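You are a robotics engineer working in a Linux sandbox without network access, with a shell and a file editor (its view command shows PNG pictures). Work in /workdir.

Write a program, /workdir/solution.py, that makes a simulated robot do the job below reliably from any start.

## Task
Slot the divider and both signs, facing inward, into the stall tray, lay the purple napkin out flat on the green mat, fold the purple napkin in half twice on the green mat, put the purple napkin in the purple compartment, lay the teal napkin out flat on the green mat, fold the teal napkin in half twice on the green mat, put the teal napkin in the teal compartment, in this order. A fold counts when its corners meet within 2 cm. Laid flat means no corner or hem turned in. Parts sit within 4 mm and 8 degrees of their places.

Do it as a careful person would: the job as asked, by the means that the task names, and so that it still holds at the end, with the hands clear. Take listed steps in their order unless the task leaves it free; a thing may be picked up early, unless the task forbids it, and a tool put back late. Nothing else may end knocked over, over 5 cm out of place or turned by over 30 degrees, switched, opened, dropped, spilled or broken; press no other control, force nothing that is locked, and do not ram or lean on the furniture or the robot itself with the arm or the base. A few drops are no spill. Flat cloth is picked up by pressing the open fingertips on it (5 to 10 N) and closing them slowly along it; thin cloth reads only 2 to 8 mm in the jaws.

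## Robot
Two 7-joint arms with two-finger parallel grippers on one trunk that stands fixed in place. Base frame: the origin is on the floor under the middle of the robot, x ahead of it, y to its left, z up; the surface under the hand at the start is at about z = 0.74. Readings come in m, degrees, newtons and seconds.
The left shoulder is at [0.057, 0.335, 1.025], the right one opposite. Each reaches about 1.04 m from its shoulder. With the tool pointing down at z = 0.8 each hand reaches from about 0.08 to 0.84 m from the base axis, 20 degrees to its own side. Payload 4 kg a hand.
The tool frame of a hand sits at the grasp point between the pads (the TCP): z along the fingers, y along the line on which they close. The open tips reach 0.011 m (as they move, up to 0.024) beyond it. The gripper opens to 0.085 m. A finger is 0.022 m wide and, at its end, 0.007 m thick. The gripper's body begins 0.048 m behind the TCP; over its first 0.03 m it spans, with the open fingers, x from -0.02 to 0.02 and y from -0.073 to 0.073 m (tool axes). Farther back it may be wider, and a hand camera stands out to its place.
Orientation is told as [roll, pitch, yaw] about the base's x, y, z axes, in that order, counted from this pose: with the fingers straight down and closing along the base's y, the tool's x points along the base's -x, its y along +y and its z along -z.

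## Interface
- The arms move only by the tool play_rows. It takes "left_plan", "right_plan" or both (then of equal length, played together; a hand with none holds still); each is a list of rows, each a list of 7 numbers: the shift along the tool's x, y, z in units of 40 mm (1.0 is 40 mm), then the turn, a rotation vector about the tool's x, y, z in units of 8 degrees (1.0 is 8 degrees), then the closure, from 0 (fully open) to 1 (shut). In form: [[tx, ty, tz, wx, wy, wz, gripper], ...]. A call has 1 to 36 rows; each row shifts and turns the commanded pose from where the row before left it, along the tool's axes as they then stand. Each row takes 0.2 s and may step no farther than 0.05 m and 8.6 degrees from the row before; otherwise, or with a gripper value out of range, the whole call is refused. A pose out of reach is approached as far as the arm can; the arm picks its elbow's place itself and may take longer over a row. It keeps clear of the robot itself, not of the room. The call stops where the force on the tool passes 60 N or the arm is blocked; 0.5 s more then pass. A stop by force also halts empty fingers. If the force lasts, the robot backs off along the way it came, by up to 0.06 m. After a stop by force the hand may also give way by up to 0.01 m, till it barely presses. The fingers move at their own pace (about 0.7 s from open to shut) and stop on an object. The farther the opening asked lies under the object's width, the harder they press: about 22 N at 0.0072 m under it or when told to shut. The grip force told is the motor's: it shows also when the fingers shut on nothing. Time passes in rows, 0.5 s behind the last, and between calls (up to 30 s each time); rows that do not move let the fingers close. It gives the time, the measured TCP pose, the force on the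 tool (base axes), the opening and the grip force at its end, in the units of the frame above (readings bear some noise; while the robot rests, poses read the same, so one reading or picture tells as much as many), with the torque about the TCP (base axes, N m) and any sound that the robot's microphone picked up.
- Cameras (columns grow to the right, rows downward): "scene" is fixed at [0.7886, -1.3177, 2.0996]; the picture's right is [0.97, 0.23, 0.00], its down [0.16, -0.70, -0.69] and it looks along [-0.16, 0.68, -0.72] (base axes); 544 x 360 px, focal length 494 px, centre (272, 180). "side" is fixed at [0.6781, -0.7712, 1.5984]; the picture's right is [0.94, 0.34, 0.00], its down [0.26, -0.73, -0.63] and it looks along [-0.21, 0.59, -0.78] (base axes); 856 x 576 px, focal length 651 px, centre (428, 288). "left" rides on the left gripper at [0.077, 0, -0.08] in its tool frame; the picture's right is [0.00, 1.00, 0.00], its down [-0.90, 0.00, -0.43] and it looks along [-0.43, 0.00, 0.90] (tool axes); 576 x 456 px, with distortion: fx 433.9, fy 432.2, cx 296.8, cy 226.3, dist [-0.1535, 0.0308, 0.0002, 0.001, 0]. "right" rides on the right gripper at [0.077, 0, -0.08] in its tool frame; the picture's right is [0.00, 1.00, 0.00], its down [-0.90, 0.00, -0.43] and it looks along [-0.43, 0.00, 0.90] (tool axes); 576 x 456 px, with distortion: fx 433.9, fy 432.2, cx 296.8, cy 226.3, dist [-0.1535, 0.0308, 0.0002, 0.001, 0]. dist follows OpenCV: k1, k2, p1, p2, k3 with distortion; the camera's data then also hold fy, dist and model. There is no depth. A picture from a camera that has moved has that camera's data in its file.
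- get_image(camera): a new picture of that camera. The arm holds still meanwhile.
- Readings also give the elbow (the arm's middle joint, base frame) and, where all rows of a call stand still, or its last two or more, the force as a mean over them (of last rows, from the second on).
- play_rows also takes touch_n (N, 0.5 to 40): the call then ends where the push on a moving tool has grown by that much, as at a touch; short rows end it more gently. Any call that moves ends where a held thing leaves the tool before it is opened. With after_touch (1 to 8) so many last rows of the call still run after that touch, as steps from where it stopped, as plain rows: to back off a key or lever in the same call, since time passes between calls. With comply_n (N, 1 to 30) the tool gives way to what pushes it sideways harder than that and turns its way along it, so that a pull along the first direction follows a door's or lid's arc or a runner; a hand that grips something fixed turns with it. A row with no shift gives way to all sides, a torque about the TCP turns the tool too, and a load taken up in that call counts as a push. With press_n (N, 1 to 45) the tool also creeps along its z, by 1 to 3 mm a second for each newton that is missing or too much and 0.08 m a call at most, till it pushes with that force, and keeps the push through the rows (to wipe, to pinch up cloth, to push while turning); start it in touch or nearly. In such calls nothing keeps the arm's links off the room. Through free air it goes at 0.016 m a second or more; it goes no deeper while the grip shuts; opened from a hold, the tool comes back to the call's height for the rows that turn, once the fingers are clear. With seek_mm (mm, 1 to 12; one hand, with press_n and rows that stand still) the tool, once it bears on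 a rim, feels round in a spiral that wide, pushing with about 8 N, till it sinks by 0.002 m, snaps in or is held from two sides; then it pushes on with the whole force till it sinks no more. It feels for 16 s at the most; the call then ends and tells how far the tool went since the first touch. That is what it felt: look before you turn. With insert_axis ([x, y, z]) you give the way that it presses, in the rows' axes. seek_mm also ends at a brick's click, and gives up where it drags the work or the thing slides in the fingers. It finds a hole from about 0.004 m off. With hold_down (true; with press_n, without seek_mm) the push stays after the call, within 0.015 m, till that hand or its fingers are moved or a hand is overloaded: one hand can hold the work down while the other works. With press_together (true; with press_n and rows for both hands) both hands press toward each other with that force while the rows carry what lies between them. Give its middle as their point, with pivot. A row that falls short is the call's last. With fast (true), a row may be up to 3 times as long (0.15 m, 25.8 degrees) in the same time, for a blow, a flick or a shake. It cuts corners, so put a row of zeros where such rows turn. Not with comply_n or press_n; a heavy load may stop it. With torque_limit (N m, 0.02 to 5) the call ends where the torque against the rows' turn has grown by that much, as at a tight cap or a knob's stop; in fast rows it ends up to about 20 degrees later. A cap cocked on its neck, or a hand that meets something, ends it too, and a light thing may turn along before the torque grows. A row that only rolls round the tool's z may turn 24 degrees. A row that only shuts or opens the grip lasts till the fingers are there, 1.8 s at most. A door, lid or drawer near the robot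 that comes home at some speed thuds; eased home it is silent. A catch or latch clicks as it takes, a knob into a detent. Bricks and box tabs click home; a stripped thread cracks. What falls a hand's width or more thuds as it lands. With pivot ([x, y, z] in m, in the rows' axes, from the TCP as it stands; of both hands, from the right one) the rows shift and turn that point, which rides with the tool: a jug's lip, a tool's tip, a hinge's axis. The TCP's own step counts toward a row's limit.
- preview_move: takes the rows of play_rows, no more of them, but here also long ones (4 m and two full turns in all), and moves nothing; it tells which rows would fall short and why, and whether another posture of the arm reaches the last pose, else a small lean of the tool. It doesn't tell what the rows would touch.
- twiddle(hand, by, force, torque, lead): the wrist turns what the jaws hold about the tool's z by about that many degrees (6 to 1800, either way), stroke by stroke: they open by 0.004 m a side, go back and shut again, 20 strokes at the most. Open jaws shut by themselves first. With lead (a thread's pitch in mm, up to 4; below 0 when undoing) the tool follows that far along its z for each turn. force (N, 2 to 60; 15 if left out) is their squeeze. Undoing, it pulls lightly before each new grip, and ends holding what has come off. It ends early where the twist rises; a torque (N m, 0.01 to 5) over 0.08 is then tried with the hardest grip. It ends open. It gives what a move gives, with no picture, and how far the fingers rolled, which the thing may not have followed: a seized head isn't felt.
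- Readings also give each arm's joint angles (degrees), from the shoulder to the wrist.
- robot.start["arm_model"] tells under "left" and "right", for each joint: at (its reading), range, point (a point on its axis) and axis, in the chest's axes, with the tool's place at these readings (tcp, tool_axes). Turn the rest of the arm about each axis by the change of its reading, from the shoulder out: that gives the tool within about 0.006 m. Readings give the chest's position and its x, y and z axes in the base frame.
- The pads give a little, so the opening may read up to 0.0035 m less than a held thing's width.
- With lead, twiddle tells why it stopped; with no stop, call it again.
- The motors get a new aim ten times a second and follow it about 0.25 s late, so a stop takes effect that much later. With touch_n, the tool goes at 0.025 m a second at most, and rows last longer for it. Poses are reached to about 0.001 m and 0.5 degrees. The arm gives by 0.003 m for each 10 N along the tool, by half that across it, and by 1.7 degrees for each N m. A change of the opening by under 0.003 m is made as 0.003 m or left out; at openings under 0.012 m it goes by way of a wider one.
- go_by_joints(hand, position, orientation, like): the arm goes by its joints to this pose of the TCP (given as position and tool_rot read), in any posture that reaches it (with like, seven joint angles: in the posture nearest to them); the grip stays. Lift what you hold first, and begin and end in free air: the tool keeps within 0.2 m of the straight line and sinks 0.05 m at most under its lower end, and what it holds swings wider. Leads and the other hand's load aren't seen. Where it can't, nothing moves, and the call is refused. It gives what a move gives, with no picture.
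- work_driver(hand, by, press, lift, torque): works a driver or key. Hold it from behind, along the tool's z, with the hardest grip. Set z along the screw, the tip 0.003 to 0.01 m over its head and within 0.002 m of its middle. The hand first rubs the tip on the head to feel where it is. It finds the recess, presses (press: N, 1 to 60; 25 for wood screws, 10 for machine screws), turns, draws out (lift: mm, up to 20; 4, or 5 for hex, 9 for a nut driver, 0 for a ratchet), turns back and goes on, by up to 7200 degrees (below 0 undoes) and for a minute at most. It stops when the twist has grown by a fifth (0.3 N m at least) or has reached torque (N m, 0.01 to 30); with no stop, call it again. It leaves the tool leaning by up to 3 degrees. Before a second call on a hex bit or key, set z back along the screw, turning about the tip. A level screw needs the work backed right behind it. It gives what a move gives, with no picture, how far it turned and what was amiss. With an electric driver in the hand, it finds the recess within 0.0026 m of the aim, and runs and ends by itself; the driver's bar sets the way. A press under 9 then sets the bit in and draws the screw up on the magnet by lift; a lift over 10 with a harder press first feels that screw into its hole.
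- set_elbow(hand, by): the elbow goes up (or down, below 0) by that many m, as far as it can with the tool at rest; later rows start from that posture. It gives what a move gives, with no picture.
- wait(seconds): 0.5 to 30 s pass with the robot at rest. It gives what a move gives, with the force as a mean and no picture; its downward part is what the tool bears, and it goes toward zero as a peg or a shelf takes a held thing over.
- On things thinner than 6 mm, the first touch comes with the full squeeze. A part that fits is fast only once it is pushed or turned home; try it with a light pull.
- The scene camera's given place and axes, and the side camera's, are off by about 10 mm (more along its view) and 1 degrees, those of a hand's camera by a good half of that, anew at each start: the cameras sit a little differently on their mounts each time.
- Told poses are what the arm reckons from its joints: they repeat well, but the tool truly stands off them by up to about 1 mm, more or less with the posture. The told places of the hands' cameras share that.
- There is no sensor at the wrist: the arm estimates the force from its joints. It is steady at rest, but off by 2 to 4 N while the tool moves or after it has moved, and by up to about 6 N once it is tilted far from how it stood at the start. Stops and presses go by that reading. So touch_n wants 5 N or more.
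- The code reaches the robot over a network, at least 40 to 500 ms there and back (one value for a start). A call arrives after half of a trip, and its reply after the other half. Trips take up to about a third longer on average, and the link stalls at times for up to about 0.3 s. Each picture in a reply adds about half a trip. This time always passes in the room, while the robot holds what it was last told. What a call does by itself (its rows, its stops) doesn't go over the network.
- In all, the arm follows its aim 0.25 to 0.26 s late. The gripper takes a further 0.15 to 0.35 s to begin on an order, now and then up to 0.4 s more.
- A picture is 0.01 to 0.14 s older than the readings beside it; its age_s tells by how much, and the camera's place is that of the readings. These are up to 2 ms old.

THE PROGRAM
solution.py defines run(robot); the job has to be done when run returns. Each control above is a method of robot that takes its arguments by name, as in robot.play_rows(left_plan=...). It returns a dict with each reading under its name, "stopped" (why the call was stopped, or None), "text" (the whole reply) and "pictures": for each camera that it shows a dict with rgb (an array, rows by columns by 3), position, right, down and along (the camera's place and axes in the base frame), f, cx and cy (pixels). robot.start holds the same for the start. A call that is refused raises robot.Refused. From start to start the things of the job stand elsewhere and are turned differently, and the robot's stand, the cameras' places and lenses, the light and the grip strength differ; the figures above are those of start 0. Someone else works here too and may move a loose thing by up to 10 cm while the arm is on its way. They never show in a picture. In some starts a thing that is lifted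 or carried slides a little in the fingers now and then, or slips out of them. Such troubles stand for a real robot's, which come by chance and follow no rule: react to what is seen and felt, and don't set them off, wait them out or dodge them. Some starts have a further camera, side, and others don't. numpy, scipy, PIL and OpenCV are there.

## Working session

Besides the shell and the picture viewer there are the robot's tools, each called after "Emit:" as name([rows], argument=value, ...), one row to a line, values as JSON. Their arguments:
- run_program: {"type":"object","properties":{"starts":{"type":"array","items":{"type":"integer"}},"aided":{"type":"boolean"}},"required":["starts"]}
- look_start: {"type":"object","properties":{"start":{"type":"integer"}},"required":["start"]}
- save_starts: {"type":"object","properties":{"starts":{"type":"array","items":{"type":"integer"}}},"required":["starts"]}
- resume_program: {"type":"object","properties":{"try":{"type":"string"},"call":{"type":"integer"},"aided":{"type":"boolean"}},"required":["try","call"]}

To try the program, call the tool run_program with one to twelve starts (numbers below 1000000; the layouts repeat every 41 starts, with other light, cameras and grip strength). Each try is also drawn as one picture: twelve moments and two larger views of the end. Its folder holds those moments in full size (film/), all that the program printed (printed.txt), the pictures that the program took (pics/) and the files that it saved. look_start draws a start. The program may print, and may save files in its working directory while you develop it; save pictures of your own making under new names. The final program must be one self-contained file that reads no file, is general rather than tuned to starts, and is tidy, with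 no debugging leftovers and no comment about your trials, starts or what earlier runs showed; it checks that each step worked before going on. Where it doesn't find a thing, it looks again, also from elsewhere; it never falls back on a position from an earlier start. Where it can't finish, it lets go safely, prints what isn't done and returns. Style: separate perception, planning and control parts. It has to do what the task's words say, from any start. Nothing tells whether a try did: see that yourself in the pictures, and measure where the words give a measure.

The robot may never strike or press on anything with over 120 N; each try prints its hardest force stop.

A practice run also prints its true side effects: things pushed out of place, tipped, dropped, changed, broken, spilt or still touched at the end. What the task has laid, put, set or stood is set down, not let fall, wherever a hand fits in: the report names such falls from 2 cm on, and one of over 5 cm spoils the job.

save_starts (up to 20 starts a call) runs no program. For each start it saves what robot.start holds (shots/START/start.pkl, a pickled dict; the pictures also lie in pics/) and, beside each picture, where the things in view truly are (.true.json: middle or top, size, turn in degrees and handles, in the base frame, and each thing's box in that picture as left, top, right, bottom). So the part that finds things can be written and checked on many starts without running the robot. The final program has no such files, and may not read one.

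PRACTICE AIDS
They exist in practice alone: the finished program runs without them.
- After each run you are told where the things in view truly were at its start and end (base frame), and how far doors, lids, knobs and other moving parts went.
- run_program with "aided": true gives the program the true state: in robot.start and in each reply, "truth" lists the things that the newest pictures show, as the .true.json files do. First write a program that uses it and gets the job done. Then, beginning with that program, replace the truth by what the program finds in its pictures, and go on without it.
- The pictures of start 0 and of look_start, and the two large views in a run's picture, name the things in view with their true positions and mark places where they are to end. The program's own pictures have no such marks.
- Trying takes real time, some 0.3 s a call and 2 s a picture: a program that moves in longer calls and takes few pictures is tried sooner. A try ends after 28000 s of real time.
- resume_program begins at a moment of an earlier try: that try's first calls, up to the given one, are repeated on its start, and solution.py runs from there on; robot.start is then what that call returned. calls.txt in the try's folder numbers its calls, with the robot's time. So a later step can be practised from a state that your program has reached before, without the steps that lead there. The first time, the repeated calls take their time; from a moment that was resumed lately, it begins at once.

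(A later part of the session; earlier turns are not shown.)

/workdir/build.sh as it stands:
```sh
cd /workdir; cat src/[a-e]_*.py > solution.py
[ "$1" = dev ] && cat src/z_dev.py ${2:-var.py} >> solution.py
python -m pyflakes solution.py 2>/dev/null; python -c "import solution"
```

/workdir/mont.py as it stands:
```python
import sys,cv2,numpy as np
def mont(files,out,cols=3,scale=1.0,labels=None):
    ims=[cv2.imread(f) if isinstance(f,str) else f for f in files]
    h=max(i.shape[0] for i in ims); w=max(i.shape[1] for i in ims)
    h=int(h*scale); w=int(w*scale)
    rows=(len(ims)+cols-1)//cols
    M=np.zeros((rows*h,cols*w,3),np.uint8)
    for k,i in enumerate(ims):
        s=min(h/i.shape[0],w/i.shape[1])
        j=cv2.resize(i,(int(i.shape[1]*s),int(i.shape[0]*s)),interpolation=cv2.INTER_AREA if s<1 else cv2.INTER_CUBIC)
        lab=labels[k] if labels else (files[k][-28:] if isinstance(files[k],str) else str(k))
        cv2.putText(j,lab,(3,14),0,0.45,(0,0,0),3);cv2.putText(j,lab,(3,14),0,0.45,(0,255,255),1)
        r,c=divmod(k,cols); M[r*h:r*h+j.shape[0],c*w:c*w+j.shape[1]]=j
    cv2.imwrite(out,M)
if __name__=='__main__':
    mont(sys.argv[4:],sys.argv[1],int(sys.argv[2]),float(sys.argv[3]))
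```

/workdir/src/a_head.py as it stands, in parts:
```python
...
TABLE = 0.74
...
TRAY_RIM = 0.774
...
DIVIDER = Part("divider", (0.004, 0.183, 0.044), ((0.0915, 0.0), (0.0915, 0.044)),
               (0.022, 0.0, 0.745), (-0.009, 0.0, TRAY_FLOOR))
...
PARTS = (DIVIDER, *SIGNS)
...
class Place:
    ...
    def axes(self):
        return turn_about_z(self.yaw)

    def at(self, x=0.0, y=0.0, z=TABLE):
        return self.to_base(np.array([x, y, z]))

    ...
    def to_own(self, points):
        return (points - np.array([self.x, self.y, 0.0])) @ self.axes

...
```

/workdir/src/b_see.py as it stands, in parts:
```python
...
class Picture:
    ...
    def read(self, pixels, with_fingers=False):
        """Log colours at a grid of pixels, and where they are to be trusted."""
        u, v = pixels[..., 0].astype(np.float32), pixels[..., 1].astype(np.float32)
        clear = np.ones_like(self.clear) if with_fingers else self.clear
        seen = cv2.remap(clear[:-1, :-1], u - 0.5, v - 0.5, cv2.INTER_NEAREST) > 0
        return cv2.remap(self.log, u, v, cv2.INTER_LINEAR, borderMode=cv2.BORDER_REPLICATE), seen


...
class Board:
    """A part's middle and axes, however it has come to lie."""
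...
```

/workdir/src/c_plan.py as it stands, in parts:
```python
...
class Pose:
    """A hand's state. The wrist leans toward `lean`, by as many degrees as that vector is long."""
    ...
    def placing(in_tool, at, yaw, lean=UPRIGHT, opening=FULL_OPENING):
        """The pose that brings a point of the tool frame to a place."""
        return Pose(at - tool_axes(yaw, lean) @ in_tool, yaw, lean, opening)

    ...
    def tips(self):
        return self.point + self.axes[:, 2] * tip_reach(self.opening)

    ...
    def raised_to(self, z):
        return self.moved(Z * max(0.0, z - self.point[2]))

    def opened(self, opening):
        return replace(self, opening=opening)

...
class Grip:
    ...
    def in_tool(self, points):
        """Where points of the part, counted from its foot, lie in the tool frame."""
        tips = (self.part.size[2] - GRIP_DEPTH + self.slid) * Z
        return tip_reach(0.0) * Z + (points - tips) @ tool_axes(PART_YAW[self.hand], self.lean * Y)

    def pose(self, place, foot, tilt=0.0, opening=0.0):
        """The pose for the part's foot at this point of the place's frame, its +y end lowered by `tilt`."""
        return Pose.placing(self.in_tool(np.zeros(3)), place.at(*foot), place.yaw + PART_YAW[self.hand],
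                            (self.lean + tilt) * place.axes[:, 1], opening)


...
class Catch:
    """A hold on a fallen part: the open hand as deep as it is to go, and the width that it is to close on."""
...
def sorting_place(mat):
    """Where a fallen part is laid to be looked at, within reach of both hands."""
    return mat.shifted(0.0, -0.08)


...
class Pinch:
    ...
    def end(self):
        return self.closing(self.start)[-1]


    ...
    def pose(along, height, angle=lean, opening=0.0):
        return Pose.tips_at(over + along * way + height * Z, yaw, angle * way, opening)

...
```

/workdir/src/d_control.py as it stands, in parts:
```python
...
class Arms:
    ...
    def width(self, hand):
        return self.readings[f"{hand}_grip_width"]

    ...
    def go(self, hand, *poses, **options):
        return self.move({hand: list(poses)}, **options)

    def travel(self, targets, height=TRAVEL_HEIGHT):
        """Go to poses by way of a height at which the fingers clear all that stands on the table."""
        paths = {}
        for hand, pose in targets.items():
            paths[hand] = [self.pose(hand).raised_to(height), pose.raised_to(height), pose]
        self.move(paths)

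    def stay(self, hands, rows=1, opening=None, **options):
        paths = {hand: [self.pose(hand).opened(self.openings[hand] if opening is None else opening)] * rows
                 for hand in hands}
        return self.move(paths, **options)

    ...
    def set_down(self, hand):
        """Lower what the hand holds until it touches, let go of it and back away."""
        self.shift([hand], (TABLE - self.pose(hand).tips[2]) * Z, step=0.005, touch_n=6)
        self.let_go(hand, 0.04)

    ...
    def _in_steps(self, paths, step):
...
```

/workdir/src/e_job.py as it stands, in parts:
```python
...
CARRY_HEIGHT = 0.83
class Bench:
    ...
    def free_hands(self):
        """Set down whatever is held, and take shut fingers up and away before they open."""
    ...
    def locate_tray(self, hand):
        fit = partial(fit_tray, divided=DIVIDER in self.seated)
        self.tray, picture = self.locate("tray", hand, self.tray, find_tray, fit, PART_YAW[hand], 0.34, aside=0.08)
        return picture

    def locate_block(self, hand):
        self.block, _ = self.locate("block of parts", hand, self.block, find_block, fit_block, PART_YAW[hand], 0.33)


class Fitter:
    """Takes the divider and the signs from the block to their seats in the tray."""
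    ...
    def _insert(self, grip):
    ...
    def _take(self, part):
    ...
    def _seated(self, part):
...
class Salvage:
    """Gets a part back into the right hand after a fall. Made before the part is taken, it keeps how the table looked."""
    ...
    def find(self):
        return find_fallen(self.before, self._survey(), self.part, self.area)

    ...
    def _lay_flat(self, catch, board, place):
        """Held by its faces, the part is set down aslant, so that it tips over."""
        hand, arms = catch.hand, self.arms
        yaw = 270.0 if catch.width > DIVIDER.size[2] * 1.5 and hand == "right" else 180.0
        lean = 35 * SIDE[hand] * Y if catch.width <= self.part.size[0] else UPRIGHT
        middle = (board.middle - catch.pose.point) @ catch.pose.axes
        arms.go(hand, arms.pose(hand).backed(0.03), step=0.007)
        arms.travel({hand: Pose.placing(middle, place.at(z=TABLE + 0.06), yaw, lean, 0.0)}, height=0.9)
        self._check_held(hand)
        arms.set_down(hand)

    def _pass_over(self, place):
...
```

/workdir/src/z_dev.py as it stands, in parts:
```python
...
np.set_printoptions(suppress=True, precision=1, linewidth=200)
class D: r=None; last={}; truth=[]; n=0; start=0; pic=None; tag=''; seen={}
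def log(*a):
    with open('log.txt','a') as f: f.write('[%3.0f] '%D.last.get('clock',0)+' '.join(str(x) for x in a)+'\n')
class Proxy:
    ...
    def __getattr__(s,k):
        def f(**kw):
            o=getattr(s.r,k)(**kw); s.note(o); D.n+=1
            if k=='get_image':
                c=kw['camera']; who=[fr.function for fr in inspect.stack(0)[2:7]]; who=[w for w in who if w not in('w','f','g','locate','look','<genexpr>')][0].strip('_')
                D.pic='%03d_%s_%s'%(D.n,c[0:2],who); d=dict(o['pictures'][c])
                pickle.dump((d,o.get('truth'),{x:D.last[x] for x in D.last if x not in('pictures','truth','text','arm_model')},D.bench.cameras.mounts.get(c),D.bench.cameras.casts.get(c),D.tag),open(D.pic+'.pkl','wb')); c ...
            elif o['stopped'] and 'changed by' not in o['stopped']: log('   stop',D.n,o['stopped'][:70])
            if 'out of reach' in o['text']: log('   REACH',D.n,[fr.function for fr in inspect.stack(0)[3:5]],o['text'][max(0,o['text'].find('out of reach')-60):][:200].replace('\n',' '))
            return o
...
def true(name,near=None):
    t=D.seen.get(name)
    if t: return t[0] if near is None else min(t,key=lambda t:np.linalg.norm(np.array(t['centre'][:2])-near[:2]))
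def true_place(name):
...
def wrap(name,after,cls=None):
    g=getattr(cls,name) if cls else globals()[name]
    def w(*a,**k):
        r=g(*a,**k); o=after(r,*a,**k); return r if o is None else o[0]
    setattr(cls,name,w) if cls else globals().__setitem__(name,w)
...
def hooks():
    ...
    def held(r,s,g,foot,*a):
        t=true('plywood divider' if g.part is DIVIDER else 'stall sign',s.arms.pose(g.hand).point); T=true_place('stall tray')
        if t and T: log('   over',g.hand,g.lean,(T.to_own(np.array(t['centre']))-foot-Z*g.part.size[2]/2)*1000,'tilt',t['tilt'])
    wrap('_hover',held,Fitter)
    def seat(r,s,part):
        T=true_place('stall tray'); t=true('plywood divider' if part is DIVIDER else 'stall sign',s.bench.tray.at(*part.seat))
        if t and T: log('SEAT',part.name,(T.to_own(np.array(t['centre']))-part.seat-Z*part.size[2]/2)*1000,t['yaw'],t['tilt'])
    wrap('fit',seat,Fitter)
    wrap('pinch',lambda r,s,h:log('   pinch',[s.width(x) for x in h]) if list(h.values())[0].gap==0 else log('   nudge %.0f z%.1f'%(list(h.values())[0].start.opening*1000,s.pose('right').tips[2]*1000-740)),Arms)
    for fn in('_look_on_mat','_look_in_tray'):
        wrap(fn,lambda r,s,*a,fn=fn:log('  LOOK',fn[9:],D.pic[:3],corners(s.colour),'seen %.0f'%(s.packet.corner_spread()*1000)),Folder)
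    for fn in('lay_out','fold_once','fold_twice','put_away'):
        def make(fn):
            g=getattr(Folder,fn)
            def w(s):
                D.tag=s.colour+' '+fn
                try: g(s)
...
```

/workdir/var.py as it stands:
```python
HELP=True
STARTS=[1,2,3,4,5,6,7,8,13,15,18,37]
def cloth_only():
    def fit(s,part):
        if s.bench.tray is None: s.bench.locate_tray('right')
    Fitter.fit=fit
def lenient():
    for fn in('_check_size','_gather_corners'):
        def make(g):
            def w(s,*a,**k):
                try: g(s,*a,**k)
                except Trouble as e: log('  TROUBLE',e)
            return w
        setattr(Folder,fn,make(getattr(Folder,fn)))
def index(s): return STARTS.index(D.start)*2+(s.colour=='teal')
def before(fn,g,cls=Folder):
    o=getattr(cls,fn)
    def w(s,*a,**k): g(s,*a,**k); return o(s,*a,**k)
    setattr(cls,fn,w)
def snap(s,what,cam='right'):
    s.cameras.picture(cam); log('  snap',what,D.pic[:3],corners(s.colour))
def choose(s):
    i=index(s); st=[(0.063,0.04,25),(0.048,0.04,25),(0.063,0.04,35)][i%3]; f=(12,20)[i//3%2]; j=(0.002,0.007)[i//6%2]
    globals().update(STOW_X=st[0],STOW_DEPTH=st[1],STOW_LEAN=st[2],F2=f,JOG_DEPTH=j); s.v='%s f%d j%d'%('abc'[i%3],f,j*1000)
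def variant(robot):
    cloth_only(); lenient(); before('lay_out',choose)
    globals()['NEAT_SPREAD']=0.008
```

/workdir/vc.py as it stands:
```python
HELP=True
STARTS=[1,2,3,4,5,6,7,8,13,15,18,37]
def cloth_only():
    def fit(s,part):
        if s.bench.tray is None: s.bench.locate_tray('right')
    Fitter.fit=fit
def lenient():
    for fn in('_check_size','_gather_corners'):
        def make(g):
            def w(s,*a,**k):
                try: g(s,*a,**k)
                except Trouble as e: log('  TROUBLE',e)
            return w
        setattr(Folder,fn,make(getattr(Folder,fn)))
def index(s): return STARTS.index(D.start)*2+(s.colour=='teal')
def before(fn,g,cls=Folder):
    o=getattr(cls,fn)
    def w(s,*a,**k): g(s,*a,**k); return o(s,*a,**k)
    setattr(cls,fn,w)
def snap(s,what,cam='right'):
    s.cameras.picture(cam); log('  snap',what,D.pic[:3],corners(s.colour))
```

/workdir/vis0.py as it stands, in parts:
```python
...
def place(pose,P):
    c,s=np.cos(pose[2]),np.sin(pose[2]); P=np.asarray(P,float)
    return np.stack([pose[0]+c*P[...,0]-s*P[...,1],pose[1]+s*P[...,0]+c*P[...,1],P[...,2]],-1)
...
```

```bash
cd /workdir; python - <<'E'
def sub(f,a,b,n=1):
    s=open(f).read(); assert s.count(a)>=1,(f,a[:50]); open(f,'w').write(s.replace(a,b,n))
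E_='src/e_job.py'; Z='src/z_dev.py'
sub(E_,'''        yaw = 270.0 if catch.width > DIVIDER.size[2] * 1.5 and hand == "right" else 180.0
''','')
sub(E_,"place.at(z=TABLE + 0.06), yaw, lean, 0.0)","place.at(z=TABLE + 0.06), 180.0, lean, 0.0)")
sub(Z,"'locate','look','<genexpr>')","'locate','look','<genexpr>','<listcomp>')")
sub(Z,"    wrap('pinch',","""    def tp(part,near):
        return true('plywood divider' if part is DIVIDER else 'stall sign',near)
    def brief(t): return t and (np.array(t['centre'])*1000,'yaw',t['yaw'],'tilt',t['tilt'],t['foot_top_z'])
    wrap('part_on_mat',lambda r,p,part,a:log('   on mat',D.pic[:3],r and (np.array([r[0].x*1000,r[0].y*1000,r[0].yaw]),r[1]),brief(tp(part,a.at()))))
    wrap('_close_on',lambda r,s,h,pose,w:log('   close',h,r,'w %.1f of %.1f'%(s.arms.width(h)*1000,w*1000),'lean',pose.lean,'tips z %.1f'%(s.arms.pose(h).tips[2]*1000-740)),Salvage)
    def found(r,s):
        ts=[t for t in D.seen.get('plywood divider' if s.part is DIVIDER else 'stall sign',[])]
        log('  FOUND',D.pic[:3],r and (r.middle*1000,'n',r.axes[:,0].round(2).tolist()),[brief(t) for t in ts if t['tilt']>3])
    wrap('find',found,Salvage)
    wrap('pinch',""")
sub(Z,"class D:","print=lambda *a:log('PRINT',*[str(x)[:110] for x in a])\nclass D:")
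E
cat >> vc.py <<'E'
def parts_only():
    for fn in('lay_out','fold_once','fold_twice','put_away'): setattr(Folder,fn,lambda s:None)
def drop_on_way(s,grip,share):
    """carry toward the seat, opening the fingers at this share of the way"""
    a=s.arms; h=grip.hand; tray=s.bench.tray; x,y,_=grip.part.seat
    top=grip.pose(tray,(0,0,CARRY_HEIGHT)).point[2]; end=grip.pose(tray,(x,y,TRAY_RIM+0.025))
    st=a._in_steps({h:[a.pose(h).raised_to(top),end.raised_to(top),end]},0.04); ps=[p[0] for p in st]
    k=int(round(share*(len(ps)-1))); ps=[p.opened(0.012 if i>=k-2 else 0.0) for i,p in enumerate(ps)]
    a.go(h,*ps); a.stay([h],2,opening=0.0); log('  DROP',grip.part.name,'%.2f'%share)
E
cat > v36.py <<'E'
STARTS=[14,16,17,19,20,21,22,23,24,25,26,27]
def variant(robot):
    parts_only(); i=STARTS.index(D.start); rng=np.random.default_rng(D.start)
    def fit(s,part):
        b=s.bench; a=s.arms; D.tag=part.name
        if b.block is None: b.locate_tray('right'); b.locate_block('right')
        try:
            sal=Salvage(b,part); grip=s._take(part)
            if PARTS.index(part)==i%3:
                h=grip.hand; place=sorting_place(b.mat); mid=grip.in_tool(part.middle); pose=a.pose(h)
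                board=Board(pose.point+pose.axes@mid,np.eye(3))
                if h=='right' and i%2:
                    a.travel({h:Pose.placing(mid,place.at(z=TABLE+0.06),180.0,35*Y,0.0)},height=0.9); a.set_down(h)
                else: sal._lay_flat(Catch(h,pose,part.size[0]),board,place)
                b.locate_tray('right'); s._insert(sal._pass_over(place)); b.free_hands(); s._seated(part)
            else:
                drop_on_way(s,grip,rng.uniform(0.1,1)); b.free_hands(); sal.find()
        except (Trouble,robot.Refused) as e: log('TROUBLE',e); b.free_hands()
    f=Fitter.fit; Fitter.fit=lambda s,p:(fit(s,p),seat(s,p))
    def seat(s,part):
        T=true_place('stall tray'); t=true('plywood divider' if part is DIVIDER else 'stall sign',s.bench.tray.at(*part.seat))
        if t and T and part in s.bench.seated: log('SEAT',part.name,(T.to_own(np.array(t['centre']))-part.seat-Z*part.size[2]/2)*1000,t['yaw'],t['tilt'])
    wrap('find_block',lambda r,*a:None if r else (true_place('block'),))
E
cat vc.py v36.py > var.py; ./build.sh dev
```

```text
(no output)
```

Emit:
run_program(starts=[14,16,17,19,20,21,22,23,24,25,26,27], aided=true)

```text
start 14: the program ran to its end; ended at 284 s after 129 calls; force stops 0; side effects: none; picture: runs/036_start14/film.png
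truly, at the start (base frame, m): plywood divider middle [0.663, 0.003, 0.767], turned -86.0 degrees; stall sign middle [0.616, 0.047, 0.776], turned -86.0 degrees; stall sign middle [0.623, -0.048, 0.776], turned -86.0 degrees; purple napkin middle [0.37, 0.39, 0.74], its own corners [[0.23, 0.53, 0.74], [0.23, 0.25, 0.74], [0.51, 0.25, 0.74], [0.51, 0.53, 0.74]], 100% lying open; green mat top [0.4, 0.065, 0.74], turned -90.0 degrees; purple compartment top [0.331, -0.27, 0.745], turned -90.0 degrees; teal napkin middle [0.67, 0.39, 0.74], its own corners [[0.53, 0.53, 0.74], [0.53, 0.25, 0.74], [0.81, 0.25, 0.74], [0.81, 0.53, 0.74]], 100% lying open; teal compartment top [0.522, -0.27, 0.745], turned -90.0 degrees; stall tray middle [0.435, -0.27, 0.757], turned -90.0 degrees; sign block middle [0.641, 0.001, 0.75], turned -86.0 degrees
truly, at the end (base frame, m): plywood divider middle [0.377, 0.047, 0.742], turned -168.0 degrees; stall sign middle [0.582, -0.016, 0.753], turned -86.0 degrees; stall sign middle [0.595, -0.265, 0.763], turned -89.0 degrees; purple napkin middle [0.37, 0.39, 0.74], its own corners [[0.23, 0.53, 0.74], [0.23, 0.25, 0.74], [0.51, 0.25, 0.74], [0.51, 0.53, 0.74]], 100% lying open; green mat top [0.4, 0.065, 0.74], turned -90.0 degrees; purple compartment top [0.331, -0.27, 0.745], turned -90.0 degrees; teal napkin middle [0.67, 0.39, 0.74], its own corners [[0.53, 0.53, 0.74], [0.53, 0.25, 0.74], [0.81, 0.25, 0.74], [0.81, 0.53, 0.74]], 100% lying open; teal compartment top [0.522, -0.27, 0.745], turned -90.0 degrees; stall tray middle [0.435, -0.27, 0.757], turned -90.0 degrees

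start 16: the program ran to its end; ended at 286 s after 138 calls; force stops 0; side effects: none; picture: runs/036_start16/film.png
truly, at the start (base frame, m): plywood divider middle [0.712, -0.095, 0.767], turned -90.0 degrees; stall sign middle [0.668, -0.047, 0.776], turned -90.0 degrees; stall sign middle [0.668, -0.143, 0.776], turned -90.0 degrees; purple napkin middle [0.42, 0.29, 0.74], its own corners [[0.28, 0.43, 0.74], [0.28, 0.15, 0.74], [0.56, 0.15, 0.74], [0.56, 0.43, 0.74]], 100% lying open; green mat top [0.45, -0.035, 0.74], turned -90.0 degrees; purple compartment top [0.38, -0.37, 0.745], turned -90.0 degrees; teal napkin middle [0.72, 0.29, 0.74], its own corners [[0.58, 0.43, 0.74], [0.58, 0.15, 0.74], [0.86, 0.15, 0.74], [0.86, 0.43, 0.74]], 100% lying open; teal compartment top [0.571, -0.37, 0.745], turned -90.0 degrees; sign block middle [0.69, -0.095, 0.75], turned -90.0 degrees; stall tray middle [0.485, -0.37, 0.757], turned -90.0 degrees
truly, at the end (base frame, m): plywood divider middle [0.577, -0.204, 0.761], turned -80.0 degrees; stall sign middle [0.701, -0.11, 0.761], turned -91.0 degrees; stall sign middle [0.679, -0.418, 0.79], turned -90.0 degrees; purple napkin middle [0.42, 0.29, 0.74], its own corners [[0.28, 0.43, 0.74], [0.28, 0.15, 0.74], [0.56, 0.15, 0.74], [0.56, 0.43, 0.74]], 100% lying open; green mat top [0.45, -0.035, 0.74], turned -90.0 degrees; purple compartment top [0.38, -0.37, 0.745], turned -90.0 degrees; teal napkin middle [0.72, 0.29, 0.74], its own corners [[0.58, 0.43, 0.74], [0.58, 0.15, 0.74], [0.86, 0.15, 0.74], [0.86, 0.43, 0.74]], 100% lying open; teal compartment top [0.571, -0.37, 0.745], turned -90.0 degrees; stall tray middle [0.485, -0.37, 0.757], turned -90.0 degrees

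start 17: the program ran to its end; ended at 218 s after 114 calls; force stops 0; side effects: none; picture: runs/036_start17/film.png
truly, at the start (base frame, m): plywood divider middle [0.662, -0.124, 0.767], turned -103.0 degrees; stall sign middle [0.63, -0.068, 0.776], turned -103.0 degrees; stall sign middle [0.609, -0.161, 0.776], turned -103.0 degrees; purple napkin middle [0.37, 0.29, 0.74], its own corners [[0.23, 0.43, 0.74], [0.23, 0.15, 0.74], [0.51, 0.15, 0.74], [0.51, 0.43, 0.74]], 100% lying open; green mat top [0.4, -0.035, 0.74], turned -90.0 degrees; purple compartment top [0.33, -0.37, 0.745], turned -90.0 degrees; teal napkin middle [0.67, 0.29, 0.74], its own corners [[0.53, 0.43, 0.74], [0.53, 0.15, 0.74], [0.81, 0.15, 0.74], [0.81, 0.43, 0.74]], 100% lying open; teal compartment top [0.521, -0.37, 0.745], turned -90.0 degrees; sign block middle [0.641, -0.119, 0.75], turned -103.0 degrees; stall tray middle [0.435, -0.37, 0.757], turned -90.0 degrees
truly, at the end (base frame, m): plywood divider middle [0.479, -0.265, 0.774], turned -104.0 degrees; stall sign middle [0.402, -0.124, 0.741], turned 179.0 degrees; stall sign middle [0.612, -0.161, 0.776], turned -103.0 degrees; purple napkin middle [0.37, 0.29, 0.74], its own corners [[0.23, 0.43, 0.74], [0.23, 0.15, 0.74], [0.51, 0.15, 0.74], [0.51, 0.43, 0.74]], 100% lying open; green mat top [0.4, -0.035, 0.74], turned -90.0 degrees; purple compartment top [0.33, -0.37, 0.745], turned -90.0 degrees; teal napkin middle [0.67, 0.29, 0.74], its own corners [[0.53, 0.43, 0.74], [0.53, 0.15, 0.74], [0.81, 0.15, 0.74], [0.81, 0.43, 0.74]], 100% lying open; teal compartment top [0.521, -0.37, 0.745], turned -90.0 degrees; stall tray middle [0.435, -0.37, 0.757], turned -90.0 degrees

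start 19: the program ran to its end; ended at 270 s after 142 calls; force stops 0; side effects: none; picture: runs/036_start19/film.png
truly, at the start (base frame, m): plywood divider middle [0.713, -0.063, 0.767], turned -90.0 degrees; stall sign middle [0.669, -0.014, 0.776], turned -90.0 degrees; stall sign middle [0.668, -0.11, 0.776], turned -90.0 degrees; purple napkin middle [0.42, 0.34, 0.74], its own corners [[0.28, 0.48, 0.74], [0.28, 0.2, 0.74], [0.56, 0.2, 0.74], [0.56, 0.48, 0.74]], 100% lying open; green mat top [0.45, 0.015, 0.74], turned -90.0 degrees; purple compartment top [0.38, -0.32, 0.745], turned -90.0 degrees; teal napkin middle [0.72, 0.34, 0.74], its own corners [[0.58, 0.48, 0.74], [0.58, 0.2, 0.74], [0.86, 0.2, 0.74], [0.86, 0.48, 0.74]], 100% lying open; teal compartment top [0.571, -0.32, 0.745], turned -90.0 degrees; stall tray middle [0.485, -0.32, 0.757], turned -90.0 degrees; sign block middle [0.691, -0.063, 0.75], turned -90.0 degrees
truly, at the end (base frame, m): plywood divider middle [0.476, -0.318, 0.767], turned -90.0 degrees; stall sign middle [0.678, -0.187, 0.783], turned -90.0 degrees; stall sign middle [0.637, -0.141, 0.754], turned -90.0 degrees; purple napkin middle [0.42, 0.34, 0.74], its own corners [[0.28, 0.48, 0.74], [0.28, 0.2, 0.74], [0.56, 0.2, 0.74], [0.56, 0.48, 0.74]], 100% lying open; green mat top [0.45, 0.015, 0.74], turned -90.0 degrees; purple compartment top [0.38, -0.317, 0.745], turned -90.0 degrees; teal napkin middle [0.72, 0.34, 0.74], its own corners [[0.58, 0.48, 0.74], [0.58, 0.2, 0.74], [0.86, 0.2, 0.74], [0.86, 0.48, 0.74]], 100% lying open; teal compartment top [0.571, -0.318, 0.745], turned -90.0 degrees; stall tray middle [0.485, -0.318, 0.757], turned -90.0 degrees

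start 20: the program ran to its end; ended at 275 s after 149 calls; force stops 0; side effects: none; picture: runs/036_start20/film.png
truly, at the start (base frame, m): plywood divider middle [0.708, -0.056, 0.767], turned -84.0 degrees; stall sign middle [0.659, -0.013, 0.776], turned -84.0 degrees; stall sign middle [0.67, -0.108, 0.776], turned -84.0 degrees; purple napkin middle [0.42, 0.34, 0.74], its own corners [[0.28, 0.48, 0.74], [0.28, 0.2, 0.74], [0.56, 0.2, 0.74], [0.56, 0.48, 0.74]], 100% lying open; green mat top [0.45, 0.015, 0.74], turned -90.0 degrees; purple compartment top [0.381, -0.32, 0.745], turned -90.0 degrees; teal napkin middle [0.72, 0.34, 0.74], its own corners [[0.58, 0.48, 0.74], [0.58, 0.2, 0.74], [0.86, 0.2, 0.74], [0.86, 0.48, 0.74]], 100% lying open; teal compartment top [0.572, -0.32, 0.745], turned -90.0 degrees; stall tray middle [0.485, -0.32, 0.757], turned -90.0 degrees
truly, at the end (base frame, m): plywood divider middle [0.697, -0.084, 0.762], turned -84.0 degrees; stall sign middle [0.63, -0.088, 0.752], turned -83.0 degrees; stall sign middle [0.49, -0.007, 0.741], turned 137.0 degrees; purple napkin middle [0.42, 0.34, 0.74], its own corners [[0.28, 0.48, 0.74], [0.28, 0.2, 0.74], [0.56, 0.2, 0.74], [0.56, 0.48, 0.74]], 100% lying open; green mat top [0.45, 0.015, 0.74], turned -90.0 degrees; purple compartment top [0.381, -0.32, 0.745], turned -90.0 degrees; teal napkin middle [0.72, 0.34, 0.74], its own corners [[0.58, 0.48, 0.74], [0.58, 0.2, 0.74], [0.86, 0.2, 0.74], [0.86, 0.48, 0.74]], 100% lying open; teal compartment top [0.572, -0.32, 0.745], turned -90.0 degrees; stall tray middle [0.485, -0.32, 0.757], turned -90.0 degrees

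start 21: the program ran to its end; ended at 285 s after 137 calls; force stops 0; side effects: none; picture: runs/036_start21/film.png
truly, at the start (base frame, m): plywood divider middle [0.712, -0.062, 0.767], turned -90.0 degrees; stall sign middle [0.668, -0.014, 0.776], turned -90.0 degrees; stall sign middle [0.668, -0.11, 0.776], turned -90.0 degrees; purple napkin middle [0.42, 0.34, 0.74], its own corners [[0.28, 0.48, 0.74], [0.28, 0.2, 0.74], [0.56, 0.2, 0.74], [0.56, 0.48, 0.74]], 100% lying open; green mat top [0.45, 0.015, 0.74], turned -90.0 degrees; purple compartment top [0.38, -0.32, 0.745], turned -90.0 degrees; teal napkin middle [0.72, 0.34, 0.74], its own corners [[0.58, 0.48, 0.74], [0.58, 0.2, 0.74], [0.86, 0.2, 0.74], [0.86, 0.48, 0.74]], 100% lying open; teal compartment top [0.571, -0.32, 0.745], turned -90.0 degrees; sign block middle [0.69, -0.062, 0.75], turned -90.0 degrees; stall tray middle [0.485, -0.32, 0.757], turned -90.0 degrees
truly, at the end (base frame, m): plywood divider middle [0.523, -0.254, 0.77], turned -92.0 degrees; stall sign middle [0.674, -0.279, 0.8], turned -94.0 degrees; stall sign middle [0.641, -0.242, 0.775], turned -91.0 degrees; purple napkin middle [0.42, 0.34, 0.74], its own corners [[0.28, 0.48, 0.74], [0.28, 0.2, 0.74], [0.56, 0.2, 0.74], [0.56, 0.48, 0.74]], 100% lying open; green mat top [0.45, 0.015, 0.74], turned -90.0 degrees; purple compartment top [0.383, -0.321, 0.745], turned -91.0 degrees; teal napkin middle [0.72, 0.34, 0.74], its own corners [[0.58, 0.48, 0.74], [0.58, 0.2, 0.74], [0.86, 0.2, 0.74], [0.86, 0.48, 0.74]], 100% lying open; teal compartment top [0.574, -0.323, 0.745], turned -91.0 degrees; stall tray middle [0.487, -0.322, 0.757], turned -91.0 degrees

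start 22: the program ran to its end; ended at 254 s after 142 calls; force stops 0; side effects: none; picture: runs/036_start22/film.png
truly, at the start (base frame, m): plywood divider middle [0.715, -0.147, 0.767], turned -87.0 degrees; stall sign middle [0.669, -0.101, 0.776], turned -87.0 degrees; stall sign middle [0.673, -0.197, 0.776], turned -87.0 degrees; purple napkin middle [0.433, 0.24, 0.74], its own corners [[0.294, 0.381, 0.74], [0.292, 0.101, 0.74], [0.572, 0.099, 0.74], [0.574, 0.379, 0.74]], 100% lying open; green mat top [0.45, -0.085, 0.74], turned -90.0 degrees; purple compartment top [0.38, -0.42, 0.745], turned -90.0 degrees; teal napkin middle [0.72, 0.24, 0.74], its own corners [[0.58, 0.38, 0.74], [0.58, 0.1, 0.74], [0.86, 0.1, 0.74], [0.86, 0.38, 0.74]], 100% lying open; teal compartment top [0.571, -0.42, 0.745], turned -90.0 degrees; stall tray middle [0.485, -0.42, 0.757], turned -90.0 degrees
truly, at the end (base frame, m): plywood divider middle [0.475, -0.421, 0.767], turned -90.0 degrees; stall sign middle [0.676, -0.103, 0.787], turned -81.0 degrees; stall sign middle [0.636, -0.285, 0.741], turned -13.0 degrees; purple napkin middle [0.433, 0.24, 0.74], its own corners [[0.294, 0.381, 0.74], [0.292, 0.101, 0.74], [0.572, 0.099, 0.74], [0.574, 0.379, 0.74]], 100% lying open; green mat top [0.45, -0.085, 0.74], turned -90.0 degrees; purple compartment top [0.38, -0.42, 0.745], turned -90.0 degrees; teal napkin middle [0.72, 0.24, 0.74], its own corners [[0.58, 0.38, 0.74], [0.58, 0.1, 0.74], [0.86, 0.1, 0.74], [0.86, 0.38, 0.74]], 100% lying open; teal compartment top [0.571, -0.42, 0.745], turned -90.0 degrees; stall tray middle [0.484, -0.42, 0.757], turned -90.0 degrees

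start 23: the program ran to its end; ended at 210 s after 114 calls; force stops 0; side effects: none; picture: runs/036_start23/film.png
truly, at the start (base frame, m): plywood divider middle [0.662, -0.045, 0.767], turned -90.0 degrees; stall sign middle [0.618, 0.003, 0.776], turned -90.0 degrees; stall sign middle [0.618, -0.093, 0.776], turned -90.0 degrees; purple napkin middle [0.382, 0.347, 0.74], its own corners [[0.245, 0.49, 0.74], [0.239, 0.21, 0.74], [0.519, 0.204, 0.74], [0.525, 0.484, 0.74]], 100% lying open; green mat top [0.4, 0.015, 0.74], turned -90.0 degrees; purple compartment top [0.33, -0.32, 0.745], turned -90.0 degrees; teal napkin middle [0.67, 0.34, 0.74], its own corners [[0.53, 0.48, 0.74], [0.53, 0.2, 0.74], [0.81, 0.2, 0.74], [0.81, 0.48, 0.74]], 100% lying open; teal compartment top [0.521, -0.32, 0.745], turned -90.0 degrees; sign block middle [0.64, -0.045, 0.75], turned -90.0 degrees; stall tray middle [0.435, -0.32, 0.757], turned -90.0 degrees
truly, at the end (base frame, m): plywood divider middle [0.491, -0.199, 0.769], turned -87.0 degrees; stall sign middle [0.583, -0.116, 0.753], turned -89.0 degrees; stall sign middle [0.4, -0.06, 0.741], turned 179.0 degrees; purple napkin middle [0.382, 0.347, 0.74], its own corners [[0.245, 0.49, 0.74], [0.239, 0.21, 0.74], [0.519, 0.204, 0.74], [0.525, 0.484, 0.74]], 100% lying open; green mat top [0.4, 0.015, 0.74], turned -90.0 degrees; purple compartment top [0.33, -0.32, 0.745], turned -90.0 degrees; teal napkin middle [0.67, 0.34, 0.74], its own corners [[0.53, 0.48, 0.74], [0.53, 0.2, 0.74], [0.81, 0.2, 0.74], [0.81, 0.48, 0.74]], 100% lying open; teal compartment top [0.521, -0.32, 0.745], turned -90.0 degrees; stall tray middle [0.435, -0.32, 0.757], turned -90.0 degrees

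start 24: the program ran to its end; ended at 259 s after 137 calls; force stops 0; side effects: none; picture: runs/036_start24/film.png
truly, at the start (base frame, m): plywood divider middle [0.664, -0.108, 0.767], turned -95.0 degrees; stall sign middle [0.624, -0.057, 0.776], turned -95.0 degrees; stall sign middle [0.616, -0.153, 0.776], turned -95.0 degrees; purple napkin middle [0.37, 0.29, 0.74], its own corners [[0.23, 0.43, 0.74], [0.23, 0.15, 0.74], [0.51, 0.15, 0.74], [0.51, 0.43, 0.74]], 100% lying open; green mat top [0.4, -0.035, 0.74], turned -90.0 degrees; purple compartment top [0.33, -0.37, 0.745], turned -90.0 degrees; teal napkin middle [0.67, 0.29, 0.74], its own corners [[0.53, 0.43, 0.74], [0.53, 0.15, 0.74], [0.81, 0.15, 0.74], [0.81, 0.43, 0.74]], 100% lying open; teal compartment top [0.521, -0.37, 0.745], turned -90.0 degrees; sign block middle [0.642, -0.107, 0.75], turned -95.0 degrees; stall tray middle [0.435, -0.37, 0.757], turned -90.0 degrees
truly, at the end (base frame, m): plywood divider middle [0.642, -0.125, 0.762], turned -95.0 degrees; stall sign middle [0.608, -0.377, 0.771], turned 121.0 degrees; stall sign middle [0.65, -0.182, 0.765], turned -95.0 degrees; purple napkin middle [0.37, 0.29, 0.74], its own corners [[0.23, 0.43, 0.74], [0.23, 0.15, 0.74], [0.51, 0.15, 0.74], [0.51, 0.43, 0.74]], 100% lying open; green mat top [0.4, -0.035, 0.74], turned -90.0 degrees; purple compartment top [0.33, -0.37, 0.745], turned -90.0 degrees; teal napkin middle [0.67, 0.29, 0.74], its own corners [[0.53, 0.43, 0.74], [0.53, 0.15, 0.74], [0.81, 0.15, 0.74], [0.81, 0.43, 0.74]], 100% lying open; teal compartment top [0.521, -0.37, 0.745], turned -90.0 degrees; stall tray middle [0.435, -0.37, 0.757], turned -90.0 degrees

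start 25: the program ran to its end; ended at 285 s after 142 calls; force stops 0; side effects: none; picture: runs/036_start25/film.png
truly, at the start (base frame, m): plywood divider middle [0.659, -0.101, 0.767], turned -97.0 degrees; stall sign middle [0.622, -0.048, 0.776], turned -97.0 degrees; stall sign middle [0.61, -0.143, 0.776], turned -97.0 degrees; purple napkin middle [0.36, 0.292, 0.74], its own corners [[0.219, 0.432, 0.74], [0.22, 0.152, 0.74], [0.5, 0.153, 0.74], [0.499, 0.433, 0.74]], 100% lying open; green mat top [0.4, -0.035, 0.74], turned -90.0 degrees; purple compartment top [0.331, -0.37, 0.745], turned -90.0 degrees; teal napkin middle [0.67, 0.29, 0.74], its own corners [[0.53, 0.43, 0.74], [0.53, 0.15, 0.74], [0.81, 0.15, 0.74], [0.81, 0.43, 0.74]], 100% lying open; teal compartment top [0.522, -0.37, 0.745], turned -90.0 degrees; sign block middle [0.638, -0.098, 0.75], turned -97.0 degrees; stall tray middle [0.435, -0.37, 0.757], turned -90.0 degrees
truly, at the end (base frame, m): plywood divider middle [0.424, -0.369, 0.767], turned -90.0 degrees; stall sign middle [0.62, -0.049, 0.776], turned -97.0 degrees; stall sign middle [0.646, -0.132, 0.761], turned -70.0 degrees; purple napkin middle [0.36, 0.292, 0.74], its own corners [[0.219, 0.432, 0.74], [0.22, 0.152, 0.74], [0.5, 0.153, 0.74], [0.499, 0.433, 0.74]], 100% lying open; green mat top [0.4, -0.035, 0.74], turned -90.0 degrees; purple compartment top [0.329, -0.368, 0.745], turned -90.0 degrees; teal napkin middle [0.67, 0.29, 0.74], its own corners [[0.53, 0.43, 0.74], [0.53, 0.15, 0.74], [0.81, 0.15, 0.74], [0.81, 0.43, 0.74]], 100% lying open; teal compartment top [0.52, -0.368, 0.745], turned -90.0 degrees; stall tray middle [0.433, -0.368, 0.757], turned -90.0 degrees

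start 26: the program ran to its end; ended at 242 s after 123 calls; force stops 0; side effects: none; picture: runs/036_start26/film.png
truly, at the start (base frame, m): plywood divider middle [0.71, -0.046, 0.767], turned -89.0 degrees; stall sign middle [0.665, 0.001, 0.776], turned -89.0 degrees; stall sign middle [0.666, -0.095, 0.776], turned -89.0 degrees; purple napkin middle [0.42, 0.34, 0.74], its own corners [[0.28, 0.48, 0.74], [0.28, 0.2, 0.74], [0.56, 0.2, 0.74], [0.56, 0.48, 0.74]], 100% lying open; green mat top [0.45, 0.015, 0.74], turned -90.0 degrees; purple compartment top [0.381, -0.32, 0.745], turned -90.0 degrees; teal napkin middle [0.72, 0.34, 0.74], its own corners [[0.58, 0.48, 0.74], [0.58, 0.2, 0.74], [0.86, 0.2, 0.74], [0.86, 0.48, 0.74]], 100% lying open; teal compartment top [0.572, -0.32, 0.745], turned -90.0 degrees; stall tray middle [0.485, -0.32, 0.757], turned -90.0 degrees
truly, at the end (base frame, m): plywood divider middle [0.567, -0.164, 0.763], turned -91.0 degrees; stall sign middle [0.699, 0.002, 0.761], turned -89.0 degrees; stall sign middle [0.454, -0.008, 0.741], turned -180.0 degrees; purple napkin middle [0.42, 0.34, 0.74], its own corners [[0.28, 0.48, 0.74], [0.28, 0.2, 0.74], [0.56, 0.2, 0.74], [0.56, 0.48, 0.74]], 100% lying open; green mat top [0.45, 0.015, 0.74], turned -90.0 degrees; purple compartment top [0.381, -0.32, 0.745], turned -90.0 degrees; teal napkin middle [0.72, 0.34, 0.74], its own corners [[0.58, 0.48, 0.74], [0.58, 0.2, 0.74], [0.86, 0.2, 0.74], [0.86, 0.48, 0.74]], 100% lying open; teal compartment top [0.572, -0.32, 0.745], turned -90.0 degrees; stall tray middle [0.485, -0.32, 0.757], turned -90.0 degrees

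start 27: the program ran to its end; ended at 268 s after 137 calls; force stops 0; side effects: none; picture: runs/036_start27/film.png
truly, at the start (base frame, m): plywood divider middle [0.659, 0.002, 0.767], turned -93.0 degrees; stall sign middle [0.617, 0.053, 0.776], turned -93.0 degrees; stall sign middle [0.612, -0.043, 0.776], turned -93.0 degrees; purple napkin middle [0.37, 0.39, 0.74], its own corners [[0.23, 0.53, 0.74], [0.23, 0.25, 0.74], [0.51, 0.25, 0.74], [0.51, 0.53, 0.74]], 100% lying open; green mat top [0.4, 0.065, 0.74], turned -90.0 degrees; purple compartment top [0.33, -0.27, 0.745], turned -90.0 degrees; teal napkin middle [0.67, 0.39, 0.74], its own corners [[0.53, 0.53, 0.74], [0.53, 0.25, 0.74], [0.81, 0.25, 0.74], [0.81, 0.53, 0.74]], 100% lying open; teal compartment top [0.521, -0.27, 0.745], turned -90.0 degrees; stall tray middle [0.435, -0.27, 0.757], turned -90.0 degrees
truly, at the end (base frame, m): plywood divider middle [0.493, -0.149, 0.769], turned -95.0 degrees; stall sign middle [0.629, -0.222, 0.79], turned -90.0 degrees; stall sign middle [0.567, -0.036, 0.752], turned -102.0 degrees; purple napkin middle [0.37, 0.39, 0.74], its own corners [[0.23, 0.53, 0.74], [0.23, 0.25, 0.74], [0.51, 0.25, 0.74], [0.51, 0.53, 0.74]], 100% lying open; green mat top [0.4, 0.065, 0.74], turned -90.0 degrees; purple compartment top [0.33, -0.27, 0.745], turned -90.0 degrees; teal napkin middle [0.67, 0.39, 0.74], its own corners [[0.53, 0.53, 0.74], [0.53, 0.25, 0.74], [0.81, 0.25, 0.74], [0.81, 0.53, 0.74]], 100% lying open; teal compartment top [0.521, -0.27, 0.745], turned -90.0 degrees; stall tray middle [0.435, -0.27, 0.757], turned -90.0 degrees
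```

```bash
cd /workdir; for s in 14 16 17 19 20 21 22 23 24 25 26 27; do echo "== $s"; grep -v "fit_tray\|fit_block\|cal \|lower to\|FOUND\|END" runs/036_start$s/log.txt | sed 's/array//g; s/  */ /g' | cut -c1-170; grep -h BAD runs/036_start$s/log.txt | cut -c1-80| head -3; done
```

```text
== 14
[143] on mat 065 (([400.3, -22.8, 90.4]), np.False_) (([399., -23., 742.]), 'yaw', -180.0, 'tilt', 90, [0.74, 0.744])
[154] stop 69 stopped in row 9 (left hand): the held thing left the tool; the comman
[162] close left False w 14.0 of 44.0 lean [0. 0. 0.] tips z 57.0
[162] TROUBLE the fingers have missed the edges of the divider
[205] DROP first sign 0.85
[263] DROP second sign 0.42
== 16
[ 63] find_block 028_sc [-502. 52. 0.] BAD
[ 68] find_block 030_ri None BAD
[108] DROP divider 0.61
[176] on mat 087 (([ 449. , -107.2, 90.1]), np.False_) (([ 448., -107., 741.]), 'yaw', 180.0, 'tilt', 90, [0.74, 0.742])
[188] close left True w 72.0 of 72.0 lean [0. 0. 0.] tips z -7.2
[222] over right 0.0 [-1. 1. -1.] tilt 1
[232] sign_offset 110_ri [ 0.8 -0.1]
[232] SEAT first sign [0. 0. 0.] -90.0 0
[267] DROP second sign 0.49
[ 63]    find_block 028_sc [-502.   52.    0.] BAD
[ 68]    find_block 030_ri None BAD
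== 17
[ 98] DROP divider 0.86
[146] DROP first sign 0.24
[214] on mat 113 None (([ 402., -124., 741.]), 'yaw', 179.0, 'tilt', 90, [0.74, 0.742])
[214] TROUBLE the second sign is not seen flat on the mat
== 19
[121] on mat 060 (([450.1, -59.4, 89. ]), np.False_) (([450., -60., 742.]), 'yaw', 179.0, 'tilt', 90, [0.74, 0.744])
[131] close left True w 44.1 of 44.0 lean [0. 0. 0.] tips z -2.7
[156] over right 0.0 [-0. 1. -0.] tilt 177
[169] divider_rise 087_ri [-1. -1.3]
[169] SEAT divider [-0. 0. 0.] -90.0 180
[203] DROP first sign 0.48
[252] DROP second sign 0.93
== 20
[ 95] DROP divider 0.35
[168] find_block 093_ri None BAD
[202] on mat 112 (([451.2, -75.3, 271.1]), np.True_) (([451., -75., 741.]), 'yaw', -179.0, 'tilt', 90, [0.74, 0.742])
[218] close left True w 72.1 of 72.0 lean [0. 0. 0.] tips z -7.8
[222] stop 118 stopped in row 10 (left hand): the held thing left the tool; the comma
[223] TROUBLE the first sign has slipped out of the fingers
[243] find_block 131_ri None BAD
[257] DROP second sign 0.52
[168]    find_block 093_ri None BAD
[243]    find_block 131_ri None BAD
== 21
[ 98] DROP divider 0.80
[144] DROP first sign 0.65
[210] on mat 112 (([448.8, -55.5, 90.8]), np.False_) (([448., -56., 741.]), 'yaw', -180.0, 'tilt', 90, [0.74, 0.742])
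[222] close left True w 72.0 of 72.0 lean [0. 0. 0.] tips z -8.0
[256] over right 0.0 [-1. -3. -5.] tilt 1
[281] sign_offset 136_ri None
[281] SEAT second sign [-7.8 -1.7 10. ] -94.0 24
== 22
[115] on mat 059 (([ 450. , -172.4, 90.1]), np.False_) (([ 449., -172., 742.]), 'yaw', 180.0, 'tilt', 90, [0.74, 0.744])
[124] close left True w 44.0 of 44.0 lean [0. 0. 0.] tips z -1.1
[142] stop 73 stopped in row 12 (left hand): the arm was blocked; the commanded pose
[150] over right 0.0 [-1. -1. -1.] tilt 4
[162] divider_rise 087_ri [2.2 1.4]
[162] SEAT divider [-0. -1. 0.] -90.0 0
[192] DROP first sign 0.43
[237] DROP second sign 0.28
== 23
[ 95] DROP divider 0.72
[159] on mat 085 None (([400., -60., 741.]), 'yaw', 179.0, 'tilt', 90, [0.74, 0.742])
[159] TROUBLE the first sign is not seen flat on the mat
[193] DROP second sign 0.68
== 24
[ 98] DROP divider 0.40
[133] find_block 071_ri None BAD
[147] DROP first sign 0.46
[181] find_block 098_ri None BAD
[216] on mat 117 (([ 400.7, -125.3, 267.7]), np.True_) (([ 400., -125., 741.]), 'yaw', 178.0, 'tilt', 90, [0.74, 0.742])
[228] close left True w 72.0 of 72.0 lean [0. 0. 0.] tips z -7.9
[251] stop 132 stopped in row 19 (right hand): the held thing left the tool; the comm
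[253] TROUBLE the second sign has slipped out of the fingers
[133]    find_block 071_ri None BAD
[181]    find_block 098_ri None BAD
== 25
[ 66] find_block 030_sc None BAD
[127] on mat 060 (([ 396.8, -108.9, 90.3]), np.False_) (([ 397., -109., 742.]), 'yaw', -180.0, 'tilt', 90, [0.74, 0.744])
[138] close left True w 43.9 of 44.0 lean [0. 0. 0.] tips z -2.2
[164] over right 0.0 [-2. 1. -0.] tilt 176
[178] divider_rise 087_ri [-0.9 -1. ]
[178] SEAT divider [-0. -1. 0.] -90.0 180
[214] DROP first sign 0.24
[266] DROP second sign 0.10
[ 66]    find_block 030_sc None BAD
[ 70]    fit_block 032_ri [-3.2  0.4 -0.1] BAD
[ 90]    fit_block 042_ri [-3.1  0.4 -0.2] BAD
== 26
[101] DROP divider 0.54
[169] on mat 086 (([454.9, -71.3, 270.3]), np.True_) (([454., -71., 741.]), 'yaw', -180.0, 'tilt', 90, [0.74, 0.742])
[179] stop 90 stopped in row 4 (left hand): the held thing left the tool; the comman
[188] close left False w 14.1 of 72.0 lean [0. 0. 0.] tips z 57.6
[188] TROUBLE the fingers have missed the edges of the first sign
[224] DROP second sign 0.31
== 27
[ 97] DROP divider 0.73
[145] DROP first sign 0.38
[210] on mat 112 (([396.3, -8. , 92. ]), np.False_) (([396., -8., 741.]), 'yaw', -179.0, 'tilt', 90, [0.74, 0.742])
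[221] stop 116 stopped in row 4 (left hand): the held thing left the tool; the comman
[223] close left True w 72.4 of 72.0 lean [0. 0. 0.] tips z -7.7
[256] over right 0.0 [-2. 1. -1.] tilt 1
[264] sign_offset 136_ri [ 1.2 -1.6]
[264] SEAT second sign [0. 0. 0.] -90.0 0
```

```bash
cd /workdir; ls runs/036_start14/film; python mont.py v/a.png 3 0.85 runs/036_start17/113*.png runs/036_start23/085*.png runs/036_start26/086*.png runs/036_start14/065*.png runs/036_start21/136*.png runs/036_start24/117*.png; sed -n 64,76p runs/036_start14/calls.txt; sed -n 86,98p runs/036_start26/calls.txt
```

```text
00_0s.png
01_13s.png
02_33s.png
03_55s.png
04_70s.png
05_90s.png
06_117s.png
07_143s.png
08_171s.png
09_203s.png
10_241s.png
11_284s.png
64 143.1 s play_rows
65 143.6 s get_image
66 146.0 s play_rows
67 147.4 s play_rows
68 150.8 s play_rows
69 154.2 s play_rows
70 157.7 s play_rows
71 159.7 s play_rows
72 160.8 s play_rows
73 162.5 s play_rows
74 166.9 s play_rows
75 170.7 s play_rows
76 171.1 s get_image
86 169.4 s get_image
87 173.2 s play_rows
88 174.3 s play_rows
89 177.1 s play_rows
90 179.2 s play_rows
91 183.6 s play_rows
92 185.3 s play_rows
93 186.2 s play_rows
94 187.5 s play_rows
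95 191.8 s play_rows
96 195.2 s play_rows
97 195.4 s get_image
98 199.0 s play_rows
```

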